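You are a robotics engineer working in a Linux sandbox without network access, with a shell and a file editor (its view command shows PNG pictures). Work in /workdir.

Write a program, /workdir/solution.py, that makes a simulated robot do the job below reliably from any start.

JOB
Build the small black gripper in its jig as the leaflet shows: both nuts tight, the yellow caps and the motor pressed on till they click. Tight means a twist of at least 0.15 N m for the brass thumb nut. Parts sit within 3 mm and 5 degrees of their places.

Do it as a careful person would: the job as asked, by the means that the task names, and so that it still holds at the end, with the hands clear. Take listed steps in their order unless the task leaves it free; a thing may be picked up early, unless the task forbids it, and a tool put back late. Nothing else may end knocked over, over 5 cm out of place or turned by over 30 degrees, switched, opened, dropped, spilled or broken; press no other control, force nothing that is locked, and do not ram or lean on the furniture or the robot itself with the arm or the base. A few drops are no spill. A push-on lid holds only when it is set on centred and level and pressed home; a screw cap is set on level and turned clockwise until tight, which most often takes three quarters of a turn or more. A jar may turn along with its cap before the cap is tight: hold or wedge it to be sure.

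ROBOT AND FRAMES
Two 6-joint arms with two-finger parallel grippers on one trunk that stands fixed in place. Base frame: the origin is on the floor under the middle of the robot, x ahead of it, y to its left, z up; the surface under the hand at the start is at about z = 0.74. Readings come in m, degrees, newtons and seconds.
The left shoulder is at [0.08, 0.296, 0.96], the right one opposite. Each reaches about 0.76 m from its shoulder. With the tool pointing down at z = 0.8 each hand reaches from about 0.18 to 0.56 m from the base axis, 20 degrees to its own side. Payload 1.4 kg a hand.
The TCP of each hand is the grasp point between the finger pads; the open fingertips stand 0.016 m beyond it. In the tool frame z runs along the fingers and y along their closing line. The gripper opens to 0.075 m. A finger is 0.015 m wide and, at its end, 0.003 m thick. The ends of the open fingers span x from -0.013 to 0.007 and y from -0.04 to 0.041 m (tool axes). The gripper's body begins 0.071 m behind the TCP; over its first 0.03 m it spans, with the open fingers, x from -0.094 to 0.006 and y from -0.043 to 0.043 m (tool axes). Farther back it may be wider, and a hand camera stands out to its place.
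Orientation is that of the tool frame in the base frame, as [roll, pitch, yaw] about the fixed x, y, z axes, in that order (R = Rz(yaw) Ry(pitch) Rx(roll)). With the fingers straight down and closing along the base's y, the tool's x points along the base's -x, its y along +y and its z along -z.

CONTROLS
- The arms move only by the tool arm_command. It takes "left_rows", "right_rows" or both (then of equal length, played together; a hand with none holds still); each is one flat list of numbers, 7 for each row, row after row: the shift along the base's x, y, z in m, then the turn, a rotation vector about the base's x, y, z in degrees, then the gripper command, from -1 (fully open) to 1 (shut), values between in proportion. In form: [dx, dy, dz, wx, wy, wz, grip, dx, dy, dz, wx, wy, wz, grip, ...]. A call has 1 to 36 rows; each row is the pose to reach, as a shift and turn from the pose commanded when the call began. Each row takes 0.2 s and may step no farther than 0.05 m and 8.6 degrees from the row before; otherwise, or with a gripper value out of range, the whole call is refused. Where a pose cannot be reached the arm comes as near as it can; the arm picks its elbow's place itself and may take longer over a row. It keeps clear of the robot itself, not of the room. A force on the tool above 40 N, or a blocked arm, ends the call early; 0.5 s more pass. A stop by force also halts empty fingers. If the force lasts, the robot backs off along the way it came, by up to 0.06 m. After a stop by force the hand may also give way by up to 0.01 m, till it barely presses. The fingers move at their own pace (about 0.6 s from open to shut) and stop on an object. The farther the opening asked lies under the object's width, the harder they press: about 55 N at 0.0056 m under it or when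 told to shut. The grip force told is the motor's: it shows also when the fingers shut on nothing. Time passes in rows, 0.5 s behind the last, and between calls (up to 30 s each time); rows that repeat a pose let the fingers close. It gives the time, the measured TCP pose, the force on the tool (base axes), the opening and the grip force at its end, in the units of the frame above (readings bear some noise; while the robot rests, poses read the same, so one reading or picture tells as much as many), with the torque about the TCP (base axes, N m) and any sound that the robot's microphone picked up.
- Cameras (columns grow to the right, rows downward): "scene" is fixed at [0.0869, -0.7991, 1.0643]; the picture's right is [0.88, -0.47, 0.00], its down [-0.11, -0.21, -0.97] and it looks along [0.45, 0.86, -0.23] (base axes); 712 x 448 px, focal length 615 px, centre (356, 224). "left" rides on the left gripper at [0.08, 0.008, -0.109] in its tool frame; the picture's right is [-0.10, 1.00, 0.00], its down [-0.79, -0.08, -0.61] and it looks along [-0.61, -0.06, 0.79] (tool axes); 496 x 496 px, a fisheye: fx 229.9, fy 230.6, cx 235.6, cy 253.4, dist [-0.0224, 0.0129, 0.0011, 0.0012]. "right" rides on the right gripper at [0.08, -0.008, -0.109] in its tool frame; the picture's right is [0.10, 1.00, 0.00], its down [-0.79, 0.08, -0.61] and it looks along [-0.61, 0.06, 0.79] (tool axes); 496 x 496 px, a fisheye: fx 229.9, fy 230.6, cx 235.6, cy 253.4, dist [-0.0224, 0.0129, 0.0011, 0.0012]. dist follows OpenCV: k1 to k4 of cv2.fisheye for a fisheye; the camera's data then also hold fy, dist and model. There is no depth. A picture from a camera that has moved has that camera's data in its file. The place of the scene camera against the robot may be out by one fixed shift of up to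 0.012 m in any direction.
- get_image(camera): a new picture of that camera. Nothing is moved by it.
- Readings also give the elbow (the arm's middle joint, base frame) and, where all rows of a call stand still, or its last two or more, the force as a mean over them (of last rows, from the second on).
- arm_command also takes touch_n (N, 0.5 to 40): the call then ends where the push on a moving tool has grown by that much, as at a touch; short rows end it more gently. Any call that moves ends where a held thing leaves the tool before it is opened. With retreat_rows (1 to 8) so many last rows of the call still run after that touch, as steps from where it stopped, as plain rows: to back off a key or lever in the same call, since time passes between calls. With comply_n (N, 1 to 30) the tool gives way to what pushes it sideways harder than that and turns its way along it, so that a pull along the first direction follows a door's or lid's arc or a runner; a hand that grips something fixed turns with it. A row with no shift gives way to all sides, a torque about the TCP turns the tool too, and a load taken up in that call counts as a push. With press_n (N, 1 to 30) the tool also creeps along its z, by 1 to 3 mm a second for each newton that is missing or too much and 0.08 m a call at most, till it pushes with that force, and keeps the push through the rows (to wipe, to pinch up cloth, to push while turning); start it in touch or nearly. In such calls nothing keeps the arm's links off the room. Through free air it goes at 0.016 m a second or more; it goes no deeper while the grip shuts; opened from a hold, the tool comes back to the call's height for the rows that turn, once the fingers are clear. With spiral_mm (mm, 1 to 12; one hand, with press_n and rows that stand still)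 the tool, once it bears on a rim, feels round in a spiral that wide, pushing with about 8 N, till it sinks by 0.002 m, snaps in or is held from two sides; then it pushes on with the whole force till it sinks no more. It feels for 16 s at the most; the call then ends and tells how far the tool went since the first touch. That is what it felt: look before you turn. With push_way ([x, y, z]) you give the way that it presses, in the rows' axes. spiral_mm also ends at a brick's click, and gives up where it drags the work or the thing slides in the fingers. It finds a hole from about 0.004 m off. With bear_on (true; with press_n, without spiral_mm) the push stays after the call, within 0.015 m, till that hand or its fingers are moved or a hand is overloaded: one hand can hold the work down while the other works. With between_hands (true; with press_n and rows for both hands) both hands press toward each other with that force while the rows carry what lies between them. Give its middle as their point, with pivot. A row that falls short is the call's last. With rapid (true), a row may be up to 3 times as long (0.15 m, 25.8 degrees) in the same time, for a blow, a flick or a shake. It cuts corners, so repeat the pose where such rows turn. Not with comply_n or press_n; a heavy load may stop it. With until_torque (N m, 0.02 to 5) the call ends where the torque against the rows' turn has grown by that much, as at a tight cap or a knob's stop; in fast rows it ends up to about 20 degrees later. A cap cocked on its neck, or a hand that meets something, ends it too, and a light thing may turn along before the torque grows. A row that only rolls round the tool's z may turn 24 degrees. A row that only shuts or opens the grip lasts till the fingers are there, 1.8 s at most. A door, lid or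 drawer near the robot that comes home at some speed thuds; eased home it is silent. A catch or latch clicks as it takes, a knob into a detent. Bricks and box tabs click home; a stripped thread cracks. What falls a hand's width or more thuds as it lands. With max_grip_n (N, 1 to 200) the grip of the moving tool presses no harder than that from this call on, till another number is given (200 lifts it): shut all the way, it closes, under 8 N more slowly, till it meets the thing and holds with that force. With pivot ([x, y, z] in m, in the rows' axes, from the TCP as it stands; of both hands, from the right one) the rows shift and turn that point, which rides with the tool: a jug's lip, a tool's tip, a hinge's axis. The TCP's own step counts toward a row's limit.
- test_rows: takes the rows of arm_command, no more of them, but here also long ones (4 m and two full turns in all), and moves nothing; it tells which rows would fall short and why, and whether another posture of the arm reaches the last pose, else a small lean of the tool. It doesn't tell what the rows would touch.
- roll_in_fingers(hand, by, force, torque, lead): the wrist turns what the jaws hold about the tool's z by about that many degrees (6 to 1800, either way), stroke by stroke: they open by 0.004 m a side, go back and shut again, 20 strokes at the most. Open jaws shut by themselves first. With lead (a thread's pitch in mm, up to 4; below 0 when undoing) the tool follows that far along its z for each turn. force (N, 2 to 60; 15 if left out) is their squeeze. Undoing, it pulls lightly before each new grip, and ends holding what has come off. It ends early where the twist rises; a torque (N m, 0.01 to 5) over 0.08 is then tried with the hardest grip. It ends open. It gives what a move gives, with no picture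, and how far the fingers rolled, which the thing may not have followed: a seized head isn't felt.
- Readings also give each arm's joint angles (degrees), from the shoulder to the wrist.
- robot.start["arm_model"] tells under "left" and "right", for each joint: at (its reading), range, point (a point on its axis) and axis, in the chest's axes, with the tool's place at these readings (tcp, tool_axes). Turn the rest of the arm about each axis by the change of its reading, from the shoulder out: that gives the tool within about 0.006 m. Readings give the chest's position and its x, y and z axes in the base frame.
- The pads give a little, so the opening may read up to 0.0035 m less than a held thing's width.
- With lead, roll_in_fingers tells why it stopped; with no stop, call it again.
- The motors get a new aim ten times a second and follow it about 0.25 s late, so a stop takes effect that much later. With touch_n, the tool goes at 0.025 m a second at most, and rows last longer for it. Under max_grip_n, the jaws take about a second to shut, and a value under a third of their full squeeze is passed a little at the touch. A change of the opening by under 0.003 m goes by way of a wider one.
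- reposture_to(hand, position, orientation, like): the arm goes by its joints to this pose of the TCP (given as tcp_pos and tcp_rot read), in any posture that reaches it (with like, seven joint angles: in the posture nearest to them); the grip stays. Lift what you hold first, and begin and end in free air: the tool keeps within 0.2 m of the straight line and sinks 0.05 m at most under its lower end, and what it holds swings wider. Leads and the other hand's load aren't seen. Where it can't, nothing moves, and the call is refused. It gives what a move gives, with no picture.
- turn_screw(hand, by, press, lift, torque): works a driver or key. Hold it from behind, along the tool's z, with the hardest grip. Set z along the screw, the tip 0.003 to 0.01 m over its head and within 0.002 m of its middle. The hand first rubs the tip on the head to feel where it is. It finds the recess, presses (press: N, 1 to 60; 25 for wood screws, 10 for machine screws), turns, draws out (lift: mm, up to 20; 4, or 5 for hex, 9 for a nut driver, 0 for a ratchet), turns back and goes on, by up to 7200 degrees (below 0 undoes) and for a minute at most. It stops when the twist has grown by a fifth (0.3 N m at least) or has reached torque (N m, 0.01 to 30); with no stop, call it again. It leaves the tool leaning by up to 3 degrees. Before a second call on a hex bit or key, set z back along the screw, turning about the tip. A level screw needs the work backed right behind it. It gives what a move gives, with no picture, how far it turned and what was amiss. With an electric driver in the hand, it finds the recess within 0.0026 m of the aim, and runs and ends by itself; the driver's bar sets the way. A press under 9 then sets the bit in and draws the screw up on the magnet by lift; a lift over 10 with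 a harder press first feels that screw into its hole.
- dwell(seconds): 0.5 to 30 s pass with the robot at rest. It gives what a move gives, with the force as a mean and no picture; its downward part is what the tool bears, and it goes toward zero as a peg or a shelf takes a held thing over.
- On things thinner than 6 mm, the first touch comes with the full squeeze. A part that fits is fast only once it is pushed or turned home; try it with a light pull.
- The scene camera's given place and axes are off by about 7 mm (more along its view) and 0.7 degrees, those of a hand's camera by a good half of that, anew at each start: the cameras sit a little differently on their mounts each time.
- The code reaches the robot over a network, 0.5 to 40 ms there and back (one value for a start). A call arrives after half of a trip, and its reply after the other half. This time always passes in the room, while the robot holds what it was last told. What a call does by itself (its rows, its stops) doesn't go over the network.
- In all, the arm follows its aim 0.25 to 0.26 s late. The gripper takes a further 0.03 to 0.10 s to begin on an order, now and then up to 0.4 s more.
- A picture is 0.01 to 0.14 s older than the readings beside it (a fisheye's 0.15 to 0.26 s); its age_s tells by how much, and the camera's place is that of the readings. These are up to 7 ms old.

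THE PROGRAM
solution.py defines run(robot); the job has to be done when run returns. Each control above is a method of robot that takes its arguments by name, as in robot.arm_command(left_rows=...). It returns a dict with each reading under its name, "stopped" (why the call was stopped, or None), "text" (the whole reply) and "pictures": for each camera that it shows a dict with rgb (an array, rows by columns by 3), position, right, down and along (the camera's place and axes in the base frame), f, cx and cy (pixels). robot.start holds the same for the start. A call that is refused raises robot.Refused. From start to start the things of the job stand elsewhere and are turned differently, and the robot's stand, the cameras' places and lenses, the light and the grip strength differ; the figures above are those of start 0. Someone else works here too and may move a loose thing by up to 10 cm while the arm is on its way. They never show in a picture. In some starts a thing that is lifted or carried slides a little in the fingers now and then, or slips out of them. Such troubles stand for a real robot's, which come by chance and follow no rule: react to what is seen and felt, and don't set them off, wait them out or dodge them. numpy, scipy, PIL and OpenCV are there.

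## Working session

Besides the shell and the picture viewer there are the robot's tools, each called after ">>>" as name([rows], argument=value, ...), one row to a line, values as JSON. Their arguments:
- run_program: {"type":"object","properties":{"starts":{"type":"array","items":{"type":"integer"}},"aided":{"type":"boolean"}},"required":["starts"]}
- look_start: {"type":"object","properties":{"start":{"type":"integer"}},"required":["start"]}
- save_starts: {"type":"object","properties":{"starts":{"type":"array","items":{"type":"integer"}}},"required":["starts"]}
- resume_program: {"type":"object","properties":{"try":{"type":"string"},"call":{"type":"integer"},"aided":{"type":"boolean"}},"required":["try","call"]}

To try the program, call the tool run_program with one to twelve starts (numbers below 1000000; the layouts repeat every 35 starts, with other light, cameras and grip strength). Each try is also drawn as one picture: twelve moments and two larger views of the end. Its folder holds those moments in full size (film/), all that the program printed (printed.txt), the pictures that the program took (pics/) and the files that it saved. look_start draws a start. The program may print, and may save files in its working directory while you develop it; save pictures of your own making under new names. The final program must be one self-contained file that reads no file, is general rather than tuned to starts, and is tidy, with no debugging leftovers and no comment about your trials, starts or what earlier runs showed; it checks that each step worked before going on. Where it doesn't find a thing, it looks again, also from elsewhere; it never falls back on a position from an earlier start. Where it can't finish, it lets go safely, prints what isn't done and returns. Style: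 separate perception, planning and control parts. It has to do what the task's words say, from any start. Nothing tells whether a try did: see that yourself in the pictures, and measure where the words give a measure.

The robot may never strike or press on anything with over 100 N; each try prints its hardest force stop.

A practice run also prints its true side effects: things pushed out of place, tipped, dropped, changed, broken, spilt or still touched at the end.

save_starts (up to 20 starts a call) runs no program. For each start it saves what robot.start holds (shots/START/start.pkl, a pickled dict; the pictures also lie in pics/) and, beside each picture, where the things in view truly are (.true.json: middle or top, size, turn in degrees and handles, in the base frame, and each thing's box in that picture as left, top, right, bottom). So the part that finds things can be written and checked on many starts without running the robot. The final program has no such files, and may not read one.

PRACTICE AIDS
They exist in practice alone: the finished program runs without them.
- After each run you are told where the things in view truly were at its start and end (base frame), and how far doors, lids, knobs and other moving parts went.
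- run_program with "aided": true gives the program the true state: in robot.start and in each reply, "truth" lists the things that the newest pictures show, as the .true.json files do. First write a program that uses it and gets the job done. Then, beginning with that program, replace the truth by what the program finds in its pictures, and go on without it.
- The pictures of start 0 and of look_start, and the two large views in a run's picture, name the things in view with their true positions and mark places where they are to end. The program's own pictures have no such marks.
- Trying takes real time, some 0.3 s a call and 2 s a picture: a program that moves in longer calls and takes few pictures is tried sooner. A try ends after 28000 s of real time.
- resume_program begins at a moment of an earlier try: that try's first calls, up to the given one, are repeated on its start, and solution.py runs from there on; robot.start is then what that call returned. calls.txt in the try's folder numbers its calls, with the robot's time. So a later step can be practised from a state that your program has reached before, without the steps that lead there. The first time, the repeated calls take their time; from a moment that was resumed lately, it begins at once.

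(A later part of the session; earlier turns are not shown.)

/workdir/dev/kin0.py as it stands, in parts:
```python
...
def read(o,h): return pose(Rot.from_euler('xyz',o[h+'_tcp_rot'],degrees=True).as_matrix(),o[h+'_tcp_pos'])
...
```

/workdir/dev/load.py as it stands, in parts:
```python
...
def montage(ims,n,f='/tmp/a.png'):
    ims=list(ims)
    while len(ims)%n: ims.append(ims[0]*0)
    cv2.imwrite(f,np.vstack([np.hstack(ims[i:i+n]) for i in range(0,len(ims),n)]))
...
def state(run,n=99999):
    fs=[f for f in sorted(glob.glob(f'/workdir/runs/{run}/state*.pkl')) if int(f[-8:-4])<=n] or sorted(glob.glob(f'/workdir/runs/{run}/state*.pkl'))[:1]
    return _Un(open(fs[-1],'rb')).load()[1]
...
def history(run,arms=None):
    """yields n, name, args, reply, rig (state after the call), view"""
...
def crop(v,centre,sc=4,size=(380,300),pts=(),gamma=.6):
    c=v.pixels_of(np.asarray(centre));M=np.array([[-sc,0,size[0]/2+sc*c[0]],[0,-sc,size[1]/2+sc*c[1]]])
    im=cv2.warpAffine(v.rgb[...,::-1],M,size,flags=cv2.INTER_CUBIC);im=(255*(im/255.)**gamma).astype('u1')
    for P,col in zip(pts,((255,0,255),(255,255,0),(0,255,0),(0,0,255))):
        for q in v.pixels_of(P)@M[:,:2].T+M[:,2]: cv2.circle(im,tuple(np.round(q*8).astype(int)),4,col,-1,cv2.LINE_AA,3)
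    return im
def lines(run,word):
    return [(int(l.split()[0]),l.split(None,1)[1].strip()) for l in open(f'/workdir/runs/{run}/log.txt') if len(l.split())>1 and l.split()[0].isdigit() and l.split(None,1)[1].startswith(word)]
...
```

```bash
cd /workdir; cat > dev/pecks.py <<'E'
import sys;sys.argv=['','']
exec(open('/workdir/dev/pads.py').read().split("for r in sorted")[0])
import collections
G=collections.defaultdict(list)
for r in rows:
    if r['pecks'] and not (r['run']=='034_start153' and 'pad' in r['lab'] and int(r['n'])>640): G[r['lab'].split()[-1] if 'link' not in r['lab'] else r['lab'].split()[1], 'lo' if float(r['tilt'])<21 else 'mid' if float(r['tilt'])<42 else 'hi'].append(r)
np.set_printoptions(precision=1,suppress=True)
for k in sorted(G):
    R=G[k];n=np.array([len(r['pecks']) for r in R]);ok=np.array([r['pecks'][-1][1][:2] for r in R if len(r['pecks'])<15]).reshape(-1,2)
    dr=np.array([p[1][:2]-p[0][:2] for r in R for p in r['pecks'][:-1][:3]]).reshape(-1,2)
    w=np.array([r['pecks'][-1][0][:2] for r in R if 1<len(r['pecks'])<15]).reshape(-1,2)
    print(k,len(R),'pecks',sorted(n[n>1].tolist()),'ok',ok.mean(0),ok.std(0),'drift',dr.mean(0) if len(dr) else '', 'winning',w.mean(0) if len(w) else '')
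E
python dev/pecks.py
```

```text
('body', 'lo') 32 pecks [3, 3, 3, 3, 3] ok [ 0.7 -0.1] [0.6 0.5] drift [-0.  -0.3] winning [1.5 0. ]
('body', 'mid') 12 pecks [] ok [ 0.7 -0.4] [0.4 0.6] drift  winning 
('cap', 'lo') 59 pecks [2, 2, 2, 2, 2, 4, 4] ok [-0.2  0.1] [0.8 1.3] drift [1.  0.2] winning [-1.3  0. ]
('cap', 'mid') 118 pecks [2, 2, 2, 2, 2, 2, 2, 2, 2, 2, 2, 2, 2, 4, 5] ok [-0.7 -0.6] [1.7 1.6] drift [0.5 0.5] winning [-1.  -0.1]
('cover', 'lo') 22 pecks [2, 2, 6, 6] ok [-0.1 -0.3] [0.7 0.8] drift [0.4 0.1] winning [-0.2  0.5]
('cover', 'mid') 13 pecks [15, 15, 15, 15, 15] ok [-0.3  0.3] [0.5 0.7] drift [0.5 0.5] winning 
('finger', 'lo') 39 pecks [2, 2, 2] ok [-0.5  0.1] [0.7 0.5] drift [-0.5 -0.4] winning [-1.  0.]
('finger', 'mid') 41 pecks [2, 3, 3, 5] ok [-0.1 -0. ] [0.8 0.6] drift [1.8 0.1] winning [ 0.6 -0.2]
('gear', 'lo') 41 pecks [2, 3] ok [0.2 0.1] [0.7 0.7] drift [-0.4 -0.1] winning [0.2 0. ]
('gear', 'mid') 43 pecks [2, 2, 2, 2, 2, 2, 2, 2, 2, 2, 4, 4] ok [-0.7 -0.1] [1.  0.7] drift [2.2 0.2] winning [-1.2  0. ]
('idler', 'hi') 3 pecks [2] ok [-0.8 -0. ] [1.1 1.3] drift [4.6 1.6] winning [-2.  0.]
('idler', 'lo') 17 pecks [2, 2, 2, 3, 6] ok [0.3 0.2] [0.7 0.8] drift [ 0.  -2.1] winning [-0.2  0.2]
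('idler', 'mid') 63 pecks [2, 2, 2, 2, 2, 14, 14, 14] ok [-0.3  0.1] [0.9 0.7] drift [-0.4  0.7] winning [-0.6 -0.2]
('motor', 'lo') 25 pecks [] ok [-0.5 -0.1] [0.6 0.7] drift  winning 
('motor', 'mid') 4 pecks [] ok [-0.1 -0.1] [0.2 0.9] drift  winning 
('nut', 'lo') 42 pecks [2, 2, 2, 2, 8, 14] ok [0.1 0.1] [0.7 0.5] drift [-0.   0.6] winning [-1.7  0.3]
('nut', 'mid') 17 pecks [2, 4] ok [ 0.  -0.1] [0.8 0.6] drift [0.3 0.5] winning [-1.5  0. ]
('pad', 'hi') 14 pecks [2, 2, 4, 12, 15, 15] ok [-1.4 -0.5] [1.8 0.7] drift [1.6 0.9] winning [-3.5  0. ]
('pad', 'mid') 73 pecks [2, 2, 2, 2, 2, 2, 2, 2, 3, 4, 4, 4, 4, 10, 14, 14, 14, 15, 15, 15] ok [-0.7 -0.3] [1.  0.9] drift [ 1.  -0.2] winning [-0.5 -0.1]
('pinion', 'lo') 42 pecks [2, 2, 2, 2, 2, 2, 2, 2, 2, 2, 2, 3, 3, 3, 3, 4, 4, 4, 6, 8] ok [-0.3 -0. ] [0.6 0.5] drift [0.3 0.5] winning [-0.8  0. ]
('pinion', 'mid') 5 pecks [2, 4, 4, 8] ok [-0.6 -0.4] [0.8 0.6] drift [1.  1.3] winning [-1.6  0.2]
('sensor', 'lo') 35 pecks [2, 3, 4] ok [-0.   0.3] [0.7 0.7] drift [1.8 0.4] winning [-0.5  0. ]
('sensor', 'mid') 5 pecks [] ok [-0.2 -0.6] [1.2 0.5] drift  winning 
```

```bash
cd /workdir; for r in 65 141 149 151 159 67; do echo "-- $r"; W=150 dev/lg 034_start$r | awk '/DROP/{b=""} {b=b"\n"$0} END{print b}' | grep "search\|onwork\|resurv\|stopped\|DROP" | head -12; done; grep -h -B3 -A3 "stopped" runs/034_start159/log.txt | tail -8 | cut -c1-250
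```

```text
-- 65
860 NOTE DROP [-76.3 11.4 0]
917 onwork .30 [643.0 -63.3 771.5] .27 [0 0 1.0] 29.84 
917 NOTE resurvey 1
968 onwork .32 [661.2 -67.4 760.5] .36 [0 0 1.0] 29.52 
968 NOTE resurvey 0
1019 onwork .31 [645.8 -42.7 770.7] .30 [0 0 1.0] 29.44 
1019 NOTE resurvey 1
1070 onwork .32 [660.8 -75.0 760.5] .35 [0 0 1.0] 29.65 
1070 NOTE resurvey 0
-- 141
812 NOTE DROP [-25.6 2.3 0]
869 onwork .39 [636.2 -40.7 775.2] .22 [0 0 1.0] 27.20 
869 NOTE resurvey 1
920 onwork .40 [630.5 -39.8 771.5] .25 [0 0 1.0] 29.54 
920 NOTE resurvey 1
971 onwork .40 [641.0 -24.6 766.1] .27 [0 0 1.0] 29.68 
971 NOTE resurvey 1
1009 search .16 [388.2 -9.4 742.8] .23 [0 0 -1.0] 
1029 onwork .39 [629.9 -23.3 771.6] .27 [0 0 1.0] 29.77 
1029 NOTE resurvey 1
-- 149
920 NOTE DROP [-10.8 -16.6 0]
971 onwork .41 [702.6 -74.3 761.6] .41 [0 0 1.0] 32.86 
971 NOTE resurvey 0
1016 onwork .43 [703.3 -88.9 760.4] .44 [0 0 1.0] 32.84 
1016 NOTE resurvey 0
1067 onwork .42 [704.8 -171.8 755.4] .36 [0 0 1.0] 31.44 
1067 NOTE resurvey 0
1118 onwork .43 [702.8 -171.6 756.9] .39 [0 0 1.0] 31.75 
1118 NOTE resurvey 0
-- 151
637 NOTE DROP [-3.3 -6.3 0]
695 onwork .39 [643.7 30.1 761.5] .34 [0 0 1.0] 31.92 
695 NOTE resurvey 0
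747 onwork .39 [642.2 33.8 762.6] .36 [0 0 1.0] 32.27 
747 NOTE resurvey 0
799 onwork .40 [642.4 23.5 763.2] .36 [0 0 1.0] 32.33 
799 NOTE resurvey 0
851 onwork .41 [641.1 33.1 763.3] .37 [0 0 1.0] 32.59 
851 NOTE resurvey 0
-- 159
822 NOTE DROP [-.7 -5.4 0]
882 onwork .43 [691.7 -139.8 760.8] .32 [0 0 1.0] 29.94 
882 NOTE resurvey 1
933 onwork .43 [691.2 -140.2 761.0] .34 [0 0 1.0] 29.57 
933 NOTE resurvey 0
984 onwork .43 [692.7 -139.2 760.3] .33 [0 0 1.0] 29.72 
984 NOTE resurvey 1
1036 onwork .43 [692.3 -139.0 760.7] .34 [0 0 1.0] 30.07 
1036 NOTE resurvey 0
-- 67
114 NOTE DROP [-12.6 28.5 0]
175 onwork .56 [453.9 -89.8 766.8] .44 [-.1 .8 -.5] 9.77 
175 NOTE resurvey 1
220 NOTE resurvey 2
271 onwork .52 [453.6 -89.9 767.2] .43 [-.1 .8 -.5] 10.25 
271 NOTE resurvey 1
316 NOTE resurvey 1
--
351    [t=565] left hand out of reach, approached as far as the arm can: row 1 (row 1: the arm is stretched; short by 0.006 m and 1.0 degrees)
353 shut 11.70 [-19.3   0.0  -8.7   0.0   3.6   0.0] [-17.7   1.1  -8.4   0.2   4.7  -1.4] 0.29 
357 set [ -2.8  -0.9 -11.5  -1.2  -1.1   0.3] 11.70
359    [t=577] stopped in row 2 (left hand): the force on the tool passed its limit at 40 N (the readings are from after the stop); the commanded pose is now the measured one
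363 seated [ 0.1 -0.3  0.2  0.1 -0.1  1.1] 0.50 right left idler link 
365 seated [-0.5 -0.3 -0.2  0.1 -0.1  3.3] 0.51 right right gear link 
367 seated [ 0.5  0.8  0.7 -0.1 -0.0 -0.4] 0.54 right left gear link 
```

```bash
cd /workdir; cat src/c_things.py; ls runs/034_start65/film
```

```text
def pin(centre, diameter, bottom, top, material="metal"):
    return Solid(material, bottom, top, circle(centre, diameter), spacing=0.8)


def both_sides(solids):
    return solids + [solid.mirror() for solid in solids]


TABLE = 0.74
JIG_PLATE = 10 * MM
LEAFLET_LEAN = 30 * DEG
PEDESTAL_FRONT, PEDESTAL_SIDE, PEDESTAL_HEIGHT = 0.165, 0.46, 0.16
LINK_ANGLE = 40
LINK_ARM = 42 * np.array([np.cos(LINK_ANGLE * DEG), np.sin(LINK_ANGLE * DEG)])
GEAR_PIN, IDLER_PIN = np.array([16.3, 0.0]), np.array([8.0, 24.0])
STUD, PINION_PIN, SENSOR_SEAT = np.array([46.0, -28.2]), np.array([-16.3, -26.4]), np.array([18.0, -29.0])
FINGER_TAB = np.array([-27.9, 67.0])
THREAD = 6 * MM
PLATE_OUTLINE = rounded([(-55, -41), (55, -41), (55, 13), (17, 13), (17, 33), (-17, 33), (-17, 13), (-55, 13)],
                        [6.5, 6.5, 6.5, 0, 6.5, 6.5, 0, 6.5])


def jig_solids():
    def slot(centre, start, end):
        bend = arc(centre, 7.4, LINK_ANGLE + 90, LINK_ANGLE - 90, 20)
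        run_out = [point + LINK_ARM * (at - point[axis]) / LINK_ARM[axis]
                   for point, (axis, at) in ((bend[0], start), (bend[-1], end))]
        return np.vstack([run_out[0], bend, run_out[1]])

    rest = np.vstack([slot(GEAR_PIN + LINK_ARM, (0, 29), (1, 19.3)), (64, 19.3), (64, 66.2), (29, 66.2),
                      slot(IDLER_PIN + LINK_ARM, (0, 29), (0, 29))])
    return [Solid("plate", -JIG_PLATE / MM, 0, box(-84.2, -79.3, 84.2, 115), spacing=3)] + both_sides([
        Solid("green", 0, 4.9, [(42, -47.8), (62, -47.8), (62, -33.9), (55.8, -33.9), (55.8, -41.5), (42, -41.5)]),
        Solid("green", 0, 4.9, [(42, 14), (55.8, 14), (55.8, 4.3), (62, 4.3), (62, 20.2), (42, 20.2)]),
        Solid("green", 0, 15.4, box(15.2, 88.3, 26.8, 103.9)),
        Solid(None, 0, 8, box(29, 19.3, 64, 66.2)),
        Solid("green", 8, 10, rest)])


def body_solids():
    return [Solid("black", 0, 8, PLATE_OUTLINE), Solid("black", 0, 16, box(-14.5, -60, 14.5, -41)),
            pin(PINION_PIN, 5.5, 8, 14.5), pin(SENSOR_SEAT - (6, 0), 4, 8, 14), pin(SENSOR_SEAT + (6, 0), 4, 8, 14),
            *both_sides([pin(GEAR_PIN, 6, 8, 20.5), pin(IDLER_PIN, 6, 8, 20.5),
                         pin(STUD, 11.6, 8, 16.5), pin(STUD, 5.4, 16.5, 34)])]


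def idler_solids():
    outline = np.vstack([arc((0, 0), 6.5, 90, 270), arc((42, 0), 6.5, -90, 90)])
    return [Solid("metal", 0, 7, outline, [circle((0, 0), 6.7)]), pin((42, 0), 6, 7, 23)]


def gear_link_solids():
    gear = teeth(16, 13.5, 17.5, 3.0, 1.4, 17.0)
    gear = gear[(gear[:, 0] < 0) | (abs(gear[:, 1]) > 7)]
    outline = np.vstack([gear, (12, -6.5), arc((42, 0), 6.5, -90, 90), (12, 6.5)])
    return [Solid("metal", 0, 7, outline, [circle((0, 0), 6.7)]), pin((42, 0), 6, 7, 23)]


def finger_solids():
    spine = np.array([(0, 0), IDLER_PIN - GEAR_PIN, (FINGER_TAB[0], 52), (FINGER_TAB[0], 75.5)])
    ways = unit(np.diff(spine, axis=0))
    angles, normals = np.arctan2(ways[:, 1], ways[:, 0]) / DEG, ways[:, ::-1] * (1, -1)
    widths = np.array([7.5, 7.0, 6.9])
    mitres = np.array([np.linalg.solve(normals[i:i + 2], widths[i:i + 2]) for i in (0, 1)])
    outline = np.vstack([arc(spine[0], widths[0], angles[0] + 90, angles[0] + 270), spine[1:3] + mitres,
                         arc(spine[3], widths[2], angles[2] - 90, angles[2] + 90), (spine[1:3] - mitres)[::-1]])
    return [Solid("black", 0, 7, outline, [circle(hole, 6.7) for hole in spine[:2]]),
            Solid("black", 7, 25, box(*(FINGER_TAB - (2.7, 11)), *(FINGER_TAB + (2.7, 11))))]


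def cover_solids():
    holes = [circle(at * (side, 1), size) for side in (-1, 1) for at, size in ((GEAR_PIN, 7.5), (IDLER_PIN, 7.5), (STUD, 6.3))]
    return [Solid("black", 0, 6, PLATE_OUTLINE, holes + [circle(PINION_PIN, 17)])]


class Kind:
    """A kind of thing: its shape, its colour at the height shown_at, and the turn that maps it on itself."""

    def __init__(self, name, solids, tone=None, period=360, shown_at=5):
        self.name, self.shape, self.tone = name, Shape(solids), tone
        self.period, self.shown_at = period * DEG, shown_at * MM
        self.upright, self.rest = self, np.eye(4)


class ToppledKind:
    """A kind of part that lies on another of its sides. It is found and held like a kind of its own."""

    def __init__(self, upright, turn):
        self.upright, self.rest = upright, pose(-(upright.shape.points @ turn[2]).min() * UP, turn)
        self.shape = ToppledShape(upright.shape, self.rest)
        self.tone = "steel" if upright is MOTOR else upright.tone
        self.period, self.shown_at = 2 * np.pi, self.shape.middle[2]


@functools.lru_cache(maxsize=None)
def sides_of(kind):
    """The kind itself, and the ways in which it is likely to lie after a fall."""
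    sides = [kind]
    for (x, y, z), height in sorted(zip(*kind.shape.stable_faces()), key=lambda face: face[1]):
        turn = rot_y(np.arctan2(np.hypot(x, y), -z)) @ rot_z(-wrapped(np.arctan2(y, x), kind.period or 1e-9))
        same_upside_down = z > 0.99 and kind in (PAD, SENSOR)
        if height < 24 * MM and not same_upside_down and all(turn[2] @ side.rest[2, :3] < np.cos(20 * DEG) for side in sides):
            sides.append(ToppledKind(kind, turn))
    return sides


class Thing:
    """One thing of a kind, at a pose. A fit tells the extent of its edges in sight, and scores how well they show."""

    def __init__(self, kind, place, score=1.0, extent=0.0):
        self.kind, self.place, self.score, self.extent = kind, place, score, extent

    @property
    def middle(self):
        return apply(self.place, self.kind.shape.middle)

    @property
    def on_table(self):
        return self.place[2, 3] < TABLE + 5 * MM and tilt_of(self.place) < 3 * DEG

    def overlaps(self, other):
        """Whether the two claim the same patch of the table."""
        small, large = sorted((self, other), key=lambda thing: thing.kind.shape.radius)
        if length(self.middle[:2] - other.middle[:2]) > large.kind.shape.radius + small.kind.shape.radius:
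            return False
        heights = large.kind.shape.height_at(apply(inverse(large.place) @ small.place, small.kind.shape.sole))
        return np.mean(heights > large.kind.shape.low[2]) > 0.25


JIG = Kind("jig", jig_solids())
BODY = Kind("body", body_solids(), "black")
BRASS_LINK = Kind("brass gear link", gear_link_solids(), "brass")
STEEL_LINK = Kind("steel gear link", gear_link_solids(), "steel")
IDLER = Kind("idler link", idler_solids(), "steel")
SENSOR = Kind("sensor", [Solid("blue", 0, 8, box(-12, -7, 12, 7, 2), [circle((x, 0), 4.8) for x in (-6, 6)], 0.8)], "blue", 180)
PINION = Kind("pinion", [Solid("white", 0, 7, teeth(10, 7.7, 11.5, 3.0, 1.4, 0), [circle((0, 0), 6)], 0.8),
                         pin((0, 0), 8, 7, 21.5, "white")], "white", 36)
LEFT_FINGER = Kind("left finger", [solid.mirror() for solid in finger_solids()], "black")
RIGHT_FINGER = Kind("right finger", finger_solids(), "black")
CAP = Kind("cap", [Solid("yellow", 0, 10.3, circle((0, 0), 13.6), [circle((0, 0), 6.5)], 0.8),
                   pin((0, 0), 11.2, 10.3, 12.6)], "yellow", 0)
PAD = Kind("pad", [Solid("red", 0, 16, box(-7.5, -15, 7.5, 15, 1.0), [box(-3.5, -11.4, 3.5, 11.4)])], "red", 180)
COVER = Kind("cover", cover_solids(), "black")
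NUT = Kind("nut", [Solid("metal", bottom, top, circle((0, 0), size), [circle((0, 0), 6.5)])
                   for bottom, top, size in ((0, 4.8, 14), (4.8, 15.8, 23.5))], "brass", 0)
MOTOR = Kind("motor", [pin((0, 0), 16, 0, 5.2, None), pin((0, 0), 26.2, 5.2, 43.5), pin((0, 0), 23.3, 43.5, 49.3, "black")],
             "black", 0, shown_at=47)

# A robot finger in the tool's axes, with y counted from its pad: the outline that the hand's
# camera sees, and cross-sections as (z, x of its back, y of its inner face, y of its outer face).
FINGER_OUTLINE = np.array([(6.3, 23.3, -49.8), (6.3, 15.9, -31.8), (6.3, 7.6, -12.0), (6.3, 3.1, 13.2), (5.9, 2.6, 16.0),
                           (6.0, 0.1, 14.9), (-4.3, -0.2, 14.0), (-20.7, 0.3, -2.4), (-44.3, 2.2, -27.0)]) * MM
FINGER_SECTIONS = np.array([(16, -4, 0, 2.8), (-12, -28, 0.8, 7.6), (-48, -80, 3, 23), (-60, -93, 3.6, 24)]) * MM
FINGER_FRONT = 6.3 * MM
FULL_OPENING = 75 * MM


class OpenFingers:
    """The outline of the fully opened fingers, for locating the hand in its own camera."""

    def __init__(self):
        rows = []
        outwards = [(0, 1, 0)] * 4 + [(0, 0, 1)] + [(0, -1, 0)] * 3
        for side in ((1, 1, 1), (1, -1, 1)):
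            for start, end, outward in zip(FINGER_OUTLINE, FINGER_OUTLINE[1:], outwards):
                count = max(2, round(length(end - start) / (1.5 * MM)))
                for share in (np.arange(count) + 0.5) / count:
                    point = start + share * (end - start) + (0, FULL_OPENING / 2, 0)
                    rows.append(np.array([point, unit(end - start), outward]) * side)
        self.edges = Edges(*np.swapaxes(rows, 0, 1), np.full(len(rows), MATERIALS.index("black")))

    def edges_from(self, _eye):
        return self.edges


@functools.lru_cache(maxsize=None)
def hand_hulls(opening_mm, margin=1.5 * MM):
    """The fingers and the gripper's body, as things that block a view."""
    corner_sets = [list(itertools.product((-0.095, 0.01), (-0.063, 0.063), (-0.09, -0.05))),
                   list(itertools.product((-0.078, -0.01), (-0.034, 0.034), (-0.25, -0.09)))]
    for side in (-1, 1):
        sections = [[(x, side * (opening_mm * MM / 2 + y), z) for x in (back, FINGER_FRONT) for y in faces]
                    for z, back, *faces in FINGER_SECTIONS]
        corner_sets += [lower + upper for lower, upper in zip(sections, sections[1:])]
    return Hulls(corner_sets, margin)


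00_0s.png
01_52s.png
02_115s.png
03_186s.png
04_293s.png
05_450s.png
06_621s.png
07_807s.png
08_996s.png
09_1232s.png
10_1531s.png
11_1840s.png
```

```bash
cd /workdir; cat dev/astray.py; cat src/d_vision.py; W=150 dev/lg 034_start159 336 362 | grep -v SAVED
```

```text
exec(open('/workdir/dev/load.py').read())
def test(run,sn,ns,kind,point=None,drop=(),show=3):
    b=state(run,sn);point=b.lost[0].middle if point is None else point
    for d in drop: point=b.built.pop(d).middle
    V=[]
    for n,name,k,o,rig,v in history(run):
        if n in ns: V.append(v)
        if n>max(ns): break
    work=[b.jig,*b.built.values()]
    for v in V: fit_work(v,b.jig,[],work)
    T=b.terrain();F=[]
    for off in sorted(lattice((1,1),(1,1))*T.PATCH,key=length):
        t=time.time();f=find_on_work(V,T.rests_near(kind,point[:2]+off),b.things())
        if not f: continue
        F.append(f);i=[x for g,x in FITS].index(f);g=FITS[i][0];x=f
        print(round(time.time()-t),off/MM,i,g.kind.rest[2,2].round(1),round(g.score,2),(g.middle/MM).round(),round(yaw_of(g.place)/DEG),round(tilt_of(g.place)/DEG),'->',round(x.score,2),round(merit(x)),(x.middle/MM).round(),round(yaw_of(x.place)/DEG),round(tilt_of(x.place)/DEG))
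    f=max(F,key=merit)
    tr=plan_transfer(b.arms,T,b.table,f,b.jig.place@[s for s in STEPS.values() if s.kind is kind][0].seat)
    print(tr and (tr.grasp.hand,tr.grasp.width,tr.grasp.tilt/DEG,tr.cost))
    return [crop(v,f.middle,3,(500,380),[edge_pts(f.kind,f.place,v)]) for v in V]
if __name__=='__main__':
    montage(test('032_start118',677,(680,683),COVER)+test('032_start30',238,(237,272,335),IDLER,0,['right idler link']),3)
# ======================================================================================
# Perception: fitting the models to the pictures
# ======================================================================================


def sample(image, pixels):
    """The image's values at sub-pixel places, given as an array of shape (rows, columns, 2)."""
    return cv2.remap(image, pixels.astype(np.float32), None, cv2.INTER_LINEAR)


class View:
    """One picture of a hand's camera, with the fisheye's model and the state of the arm."""

    FIELD = 246.0
    USEFUL_ROWS = 400

    def __init__(self, picture, arm, joints, trend, opening):
        self.rgb = np.asarray(picture["rgb"])
        self.focal = np.array([picture["f"], picture["fy"]])
        self.centre = np.array([picture["cx"], picture["cy"]])
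        self.distortion = np.r_[np.asarray(picture["dist"])[::-1], 1.0]
        self.gain = 140.0 / max(np.percentile(self.rgb[20:230:2, 100:380:2, 1], 75), 70)
        self.arm, self.joints, self.trend, self.opening = arm, joints, trend, opening
        self.camera = self.reckoned_camera()

    def reckoned_camera(self, errors=None):
        return self.arm.tool(self.joints, self.trend, errors) @ self.arm.mount(errors)

    def own_hand(self, margin=1.5 * MM):
        """The hand that carries the camera, as a blocker."""
        return hand_hulls(round(self.opening / MM), margin), inverse(self.arm.mount())

    def pixels_of(self, points):
        return self.project(apply(inverse(self.camera), points))

    def free_pixels(self):
        """A mask of the pixels that show the room rather than the hand or the lens's rim."""
        grid = np.dstack(np.meshgrid(*[np.arange(1.5, len(self.rgb), 4)] * 2))
        hand, mount = hand_hulls(round(self.opening / MM), 4 * MM), self.arm.mount()
        hidden = hand.hides(apply(mount, self.rays(grid.reshape(-1, 2))), mount[:3, 3]).reshape(grid.shape[:2])
        return cv2.resize((self.shows(grid) & ~hidden).astype(np.uint8), self.rgb.shape[:2])

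    def project(self, points):
        """Pixels of points that are given in the camera's frame."""
        off_axis = length(points[..., :2]) + 1e-12
        angle = np.arctan2(off_axis, points[..., 2])
        scale = angle * np.polyval(self.distortion, angle ** 2) / off_axis
        return self.centre + self.focal * scale[..., None] * points[..., :2]

    def rays(self, pixels):
        plane = (np.asarray(pixels, float) - self.centre) / self.focal
        angle = bent = length(plane)
        for _ in range(4):
            angle = bent / np.polyval(self.distortion, angle ** 2)
        return np.concatenate([unit(plane) * np.sin(angle)[..., None], np.cos(angle)[..., None]], -1)

    def shows(self, pixels):
        inside = (pixels > 4).all(-1) & (pixels < (self.rgb.shape[1] - 5, self.USEFUL_ROWS - 5)).all(-1)
        return inside & (length(pixels - self.centre) < self.FIELD)

    def edge_strength(self, pixels, normals, materials, blur):
        """How well the picture at pixels (edges x trials x 2) looks like each edge."""
        across, down = gradients(self, blur)
        normals = normals.astype(np.float32)[:, None]
        fall = -(sample(across, pixels) * normals[..., :1] + sample(down, pixels) * normals[..., 1:])
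        colours = np.array(list(EDGE_COLOURS.values()), np.float32)[materials]
        strength = np.einsum("nkc,nc->nk", fall, colours)
        metal = materials == METAL
        if metal.any():
            red, green, blue = np.moveaxis(fall[metal], -1, 0)
            strength[metal] = np.hypot(0.5 * red + 0.5 * green, 2.0 * blue - 1.4 * red)
        return np.maximum(strength, 0)


@functools.lru_cache(maxsize=10)
def gradients(view, blur):
    smooth = cv2.GaussianBlur(view.rgb[:view.USEFUL_ROWS].astype(np.float32), (0, 0), blur)
    scale = view.gain * np.hypot(blur, 0.9) / 8
    return [cv2.Sobel(smooth, -1, *order, scale=scale) for order in ((1, 0), (0, 1))]


class Sighting:
    """The edges of one thing in one view. pose_of(x) is the thing's pose in the camera's frame."""

    def __init__(self, view, shape, pose_of, blockers=(), unknowns=slice(None)):
        self.view, self.shape, self.pose_of = view, shape, pose_of
        self.blockers, self.unknowns = blockers, unknowns
        self.support, self.count = 0.0, 0

    def choose_edges(self, x):
        """Keeps the edges that are in sight; blockers are (thing, pose in the camera's frame)."""
        seen = self.pose_of(x)
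        edges = self.shape.edges_from(inverse(seen)[:3, 3])
        edges = edges[self.view.shows(self.view.project(apply(seen, edges.points)))]
        for blocker, place in self.blockers:
            into = inverse(place)
            edges = edges[~blocker.hides(apply(into @ seen, edges.points), into[:3, 3])]
        self.edges, self.count = edges, len(edges)
        self.pixels = self.project(x)
        along = self.view.project(apply(seen, edges.points + MM * edges.tangents)) - self.pixels
        outward = self.view.project(apply(seen, edges.points + MM * edges.outward)) - self.pixels
        normals = unit(along[:, ::-1] * (1, -1))
        self.normals = normals * np.where(np.sum(normals * outward, 1) < 0, -1, 1)[:, None]
        self.share = np.clip(length(along) / 2, 0.05, 1.0)

    def project(self, x):
        return self.view.project(apply(self.pose_of(x), self.edges.points))

    def slopes(self, x, scales):
        """How far each edge point moves in the picture for one unit of each unknown."""
        slopes = np.zeros(self.pixels.shape + (len(x),))
        slopes[..., self.unknowns] = np.stack([self.project(x + 1e-3 * step) - self.pixels
                                               for step in np.diag(scales)[self.unknowns]], -1) * 1e3
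        return slopes

    def find_candidates(self, reach):
        """The three strongest edges of the picture along each edge point's normal."""
        offsets = np.arange(-reach, reach + 0.1, 0.5)
        places = self.pixels[:, None] + offsets[:, None] * self.normals[:, None]
        profile = self.view.edge_strength(places, self.normals, self.edges.materials, 0.6)
        before, at, after = profile[:, :-4], profile[:, 2:-2], profile[:, 4:]
        peaks = np.where((at >= profile[:, 1:-3]) & (at > profile[:, 3:-1]), at, 0)
        exact = offsets[2:-2] + np.clip(0.5 * (after - before) / np.maximum(2 * at - before - after, 1e-3), -0.6, 0.6)
        best = np.argsort(-peaks, 1)[:, :3]
        self.found = np.take_along_axis(exact, best, 1)
        self.quality = clearness(np.take_along_axis(peaks, best, 1))

    def pull(self, moved, width):
        """For edge points moved so far: the way left to the picture's edge, and its weight."""
        gaps = self.found - moved[:, None]
        liking = self.quality * np.exp(-0.5 * (gaps / width) ** 2)
        total = liking.sum(1) + 1e-9
        self.support = np.average(liking.max(1), weights=self.share)
        weights = self.share * self.quality[np.arange(len(gaps)), liking.argmax(1)]
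        return (liking * gaps).sum(1) / total, weights * total / (total + 0.15)


def clearness(strength):
    return strength ** 2 / (strength ** 2 + 5.0 ** 2)


def mean_support(sightings):
    return np.average([sighting.support for sighting in sightings], weights=[sighting.count + 1e-6 for sighting in sightings])


def align(sightings, spread, start=None, reaches=(6, 3)):
    """Finds the unknowns x for which the models' edges lie on the pictures' edges.

    spread tells how far from zero each unknown is expected. Returns x and the information
    matrix that the pictures give about it.
    """
    spread = np.asarray(spread, float)
    x = np.zeros(len(spread)) if start is None else np.array(start, float)
    information = np.zeros((len(x), len(x)))
    for reach in reaches:
        for sighting in sightings:
            sighting.choose_edges(x)
        used = [sighting for sighting in sightings if sighting.count >= 6]
        slopes = [np.einsum("nck,nc->nk", sighting.slopes(x, spread), sighting.normals) for sighting in used]
        for sighting in used:
            sighting.find_candidates(reach + 1)
        step = np.zeros(len(x))
        for width in np.geomspace(reach / 2.5, max(0.7, reach / 6), 8):
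            information, gradient = np.zeros_like(information), -(x / spread + step)
            for sighting, slope in zip(used, slopes):
                gaps, weights = sighting.pull(slope @ step, width)
                weighted = slope.T * weights / width ** 2
                information += weighted @ slope
                gradient += weighted @ gaps
            step += np.linalg.solve(information + np.eye(len(x)), gradient)
        x += step * spread
    return x, information / np.outer(spread, spread)


def sweep(sightings, start, steps, blur=1.2, most=130, penalties=0.0):
    """Tries all the given steps from start. Returns the best unknowns and their score."""
    scores, total = np.zeros(len(steps)), 1e-9
    for sighting in sightings:
        sighting.choose_edges(start)
        if sighting.count < 6:
            continue
        some = np.random.default_rng(0).permutation(sighting.count)[:most]
        slopes = sighting.slopes(start, np.full(len(start), 0.01))[some] * 100
        for batch in (slice(first, first + 4000) for first in range(0, len(steps), 4000)):
            places = sighting.pixels[some, None] + np.swapaxes(slopes @ steps[batch].T, 1, 2)
            strength = sighting.view.edge_strength(places, sighting.normals[some], sighting.edges.materials[some], blur)
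            scores[batch] += sighting.share[some] @ (strength / (strength + 8.0))
        total += sighting.share[some].sum()
    best = np.argmax(scores / total - penalties)
    return start + steps[best], scores[best] / total


def lattice(*axes):
    """All combinations of steps; each axis is (half range, pitch), or None to stay."""
    ranges = [[0.0] if axis is None else axis[1] * np.arange(-round(axis[0] / axis[1]), round(axis[0] / axis[1]) + 1)
              for axis in axes]
    return np.array(list(itertools.product(*ranges)))


340 search .56 [734.7 127.4 751.4] .75 [0 0 1.0] 
340 == right idler link left 13.00 50.00 False 11.39
343 hover [.3 .3 0 -.7] .74
346 touch [-.8 -.1 -2.7 .1 -.2 0]
347 floor -18.60 [10.6 -3.7 -.4 -.1 -3.2 9.1]
349 touch [-11.9 .4 -19.7 1.0 2.3 -.2]
351 [t=565] left hand out of reach, approached as far as the arm can: row 1 (row 1: the arm is stretched; short by .006 m and 1.0 degrees)
353 shut 11.70 [-19.3 0 -8.7 0 3.6 0] [-17.7 1.1 -8.4 .2 4.7 -1.4] .29 
357 set [-2.8 -.9 -11.5 -1.2 -1.1 .3] 11.70
359 [t=577] stopped in row 2 (left hand): the force on the tool passed its limit at 40 N (the readings are from after the stop); the commanded pose is
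```

```bash
cd /workdir; cat > dev/cases.py <<'E'
exec(open('/workdir/dev/load.py').read())
import os
out=[];ims=[]
for run in sorted(os.listdir('runs')):
    if not run.startswith('034'): continue
    L=lines(run,'NOTE DROP');R=lines(run,'NOTE resurvey');E=lines(run,'==')
    for n,_ in L:
        r=[m for m,_ in R if n<m<n+75]
        if not r: continue
        r=r[0];b=state(run,n+1);kind=b.lost[-1].kind.upright
        fits=[int(f[-8:-4]) for f in sorted(glob.glob(f'runs/{run}/fit*.jpg')) if n+25<int(f[-8:-4])<=r]
        print(run,n,r,kind.name,fits,[l[:60] for m,l in lines(run,'onwork')+lines(run,'search') if n<m<=r],[l for m,l in E if m>=r][:1])
        if fits: out.append((run,n+1,fits,kind.name))
pickle.dump(out,open('/tmp/cases.pkl','wb'))
for run,sn,fits,name in out:
    b=state(run,sn);V=[]
    for n,_,k,o,rig,v in history(run):
        if n in fits: V.append(v)
        if n>max(fits): break
    pickle.dump(V,open(f'/tmp/case_{run}_{sn}.pkl','wb'))
    ims+=[cv2.putText(crop(v,b.jig.middle,1.6,(380,280)),run[9:],(4,16),0,.6,(0,255,255),2) for v in (V+V)[:4]]
montage(ims[:24],4)
E
python dev/cases.py
```

```text
034_start140 216 282 steel gear link [276, 282] ['onwork 0.52 [472.4 -66.6 769.9] 0.52 [0.0 0.0 1.0] 1.11', 'search 0.18 [637.4 193.7 756.3] 0.32 [-0.1  0.8 -0.5]'] ['== right gear link right 34.50 10.00 False 3.44']
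034_start140 804 865 cover [859, 865] ['onwork 0.30 [397.9 -26.4 758.2] 0.33 [0.0 0.0 1.0] 27.57'] ['== cover left 54.00 10.00 False 2.01']
034_start140 1279 1349 motor [1342, 1349] ['onwork 0.67 [472.0  81.8 759.1] 0.67 [-1.0 -0.0  0.0] 24.28', 'search 0.34 [ 649.5 -112.0  753.4] 0.47 [-1.0 -0.0  0.0]', 'search 0.16 [657.1  60.8 752.3] 0.45 [-1.0 -0.0  0.0]', 'search 0.22 [634.9 -91.3 752.7] 0.47 [-1.0 -0.0  0.0]'] ['== motor left 26.60 10.00 False 2.82']
034_start141 83 144 body [137, 144] ['onwork 0.57 [444.1  51.1 771.3] 0.56 [0.0 0.0 1.0] 14.18'] ['== body left 54.00 10.00 False 2.01']
034_start141 212 273 brass gear link [266, 273] ['onwork 0.65 [460.4  21.2 775.3] 0.65 [0.0 0.0 1.0] 16.45'] ['== left gear link left 34.50 24.00 False 3.25']
034_start141 812 869 cover [863, 869] ['onwork 0.39 [636.2 -40.7 775.2] 0.22 [0.0 0.0 1.0] 27.20'] []
034_start143 154 213 steel gear link [] ['search 0.30 [ 490.0 -112.3  751.8] 0.40 [0.0 0.0 1.0]', 'search 0.23 [710.1  26.7 756.3] 0.39 [-0.1  0.8 -0.5]', 'search 0.18 [ 698.7 -234.7  752.1] 0.28 [ 0.3  0.0 -1.0]', 'search 0.17 [ 490.0 -112.3  751.7] 0.40 [0.0 0.0 1.0]', 'search 0.17 [717.5   8.0 756.3] 0.58 [-0.1  0.8 -0.5]'] ['== right gear link right 5.80 10.00 True 5.82']
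034_start146 772 829 cover [823, 829] ['onwork 0.46 [ 572.5 -158.2  762.4] 0.45 [0.0 0.0 1.0] 26.99'] ['== cover right 34.00 40.00 False 4.59']
034_start149 137 197 brass gear link [191, 197] ['onwork 0.55 [532.6 -63.5 772.2] 0.55 [-0.3  1.0  0.0] 11.38'] ['== left gear link right 34.50 17.00 False 11.27']
034_start149 920 971 cover [971] ['onwork 0.41 [702.6 -74.3 761.6] 0.41 [0.0 0.0 1.0] 32.86'] []
034_start151 85 146 body [139, 146] ['onwork 0.60 [474.3  83.3 768.1] 0.55 [0.0 0.0 1.0] 12.01'] ['== body left 54.00 10.00 False 2.01']
034_start151 637 695 cover [688, 695] ['onwork 0.39 [643.7  30.1 761.5] 0.34 [0.0 0.0 1.0] 31.92'] []
034_start153 170 232 steel gear link [226, 232] ['onwork 0.67 [534.5 -35.5 774.3] 0.67 [0.0 0.0 1.0] 17.90', 'search 0.26 [745.5 125.9 756.1] 0.39 [-0.1  0.8 -0.5]', 'search 0.23 [744.6 126.0 756.1] 0.39 [-0.1  0.8 -0.5]', 'search 0.19 [741.1  87.5 756.2] 0.36 [-0.1  0.8 -0.5]', 'search 0.18 [ 764.0 -696.9  756.4] 0.42 [-0.1  0.8 -0.5]', 'search 0.17 [817.6 155.9 757.6] 0.44 [-0.3  1.0  0.0]'] ['== right gear link left 13.00 40.00 False 5.09']
034_start154 85 146 body [139, 146] ['onwork 0.65 [459.9  44.6 775.2] 0.63 [0.0 0.0 1.0] 3.66'] ['== body left 54.00 10.00 False 2.01']
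034_start154 209 261 brass gear link [] ['search 0.45 [449.2 100.2 752.2] 0.45 [0.0 0.0 1.0]', 'search 0.20 [449.4  99.4 752.0] 0.43 [0.0 0.0 1.0]'] ['== left gear link left 13.00 0.00 True 2.17']
034_start154 857 917 cover [911, 917] ['onwork 0.44 [483.6 -77.2 778.0] 0.44 [0.0 0.0 1.0] 37.31'] ['== cover right 34.00 10.00 False 2.81']
034_start156 104 165 body [158, 165] ['onwork 0.60 [503.0  40.9 770.6] 0.60 [0.0 0.0 1.0] 4.63'] ['== body left 29.00 17.00 False 2.15']
034_start156 227 288 brass gear link [281, 288] ['onwork 0.63 [533.5  65.4 774.4] 0.62 [0.0 0.0 1.0] 22.06'] ['== left gear link left 34.50 17.00 False 2.88']
034_start159 133 193 brass gear link [187, 193] ['onwork 0.65 [522.4 -53.6 774.0] 0.62 [0.0 0.0 1.0] 17.27'] ['== left gear link right 34.50 24.00 False 2.88']
034_start159 822 882 cover [876, 882] ['onwork 0.43 [ 691.7 -139.8  760.8] 0.32 [0.0 0.0 1.0] 29.94'] []
034_start65 860 917 cover [911, 917] ['onwork 0.30 [643.0 -63.3 771.5] 0.27 [0.0 0.0 1.0] 29.84'] []
034_start67 114 175 brass gear link [169, 175] ['onwork 0.56 [453.9 -89.8 766.8] 0.44 [-0.1  0.8 -0.5] 9.77'] []
```

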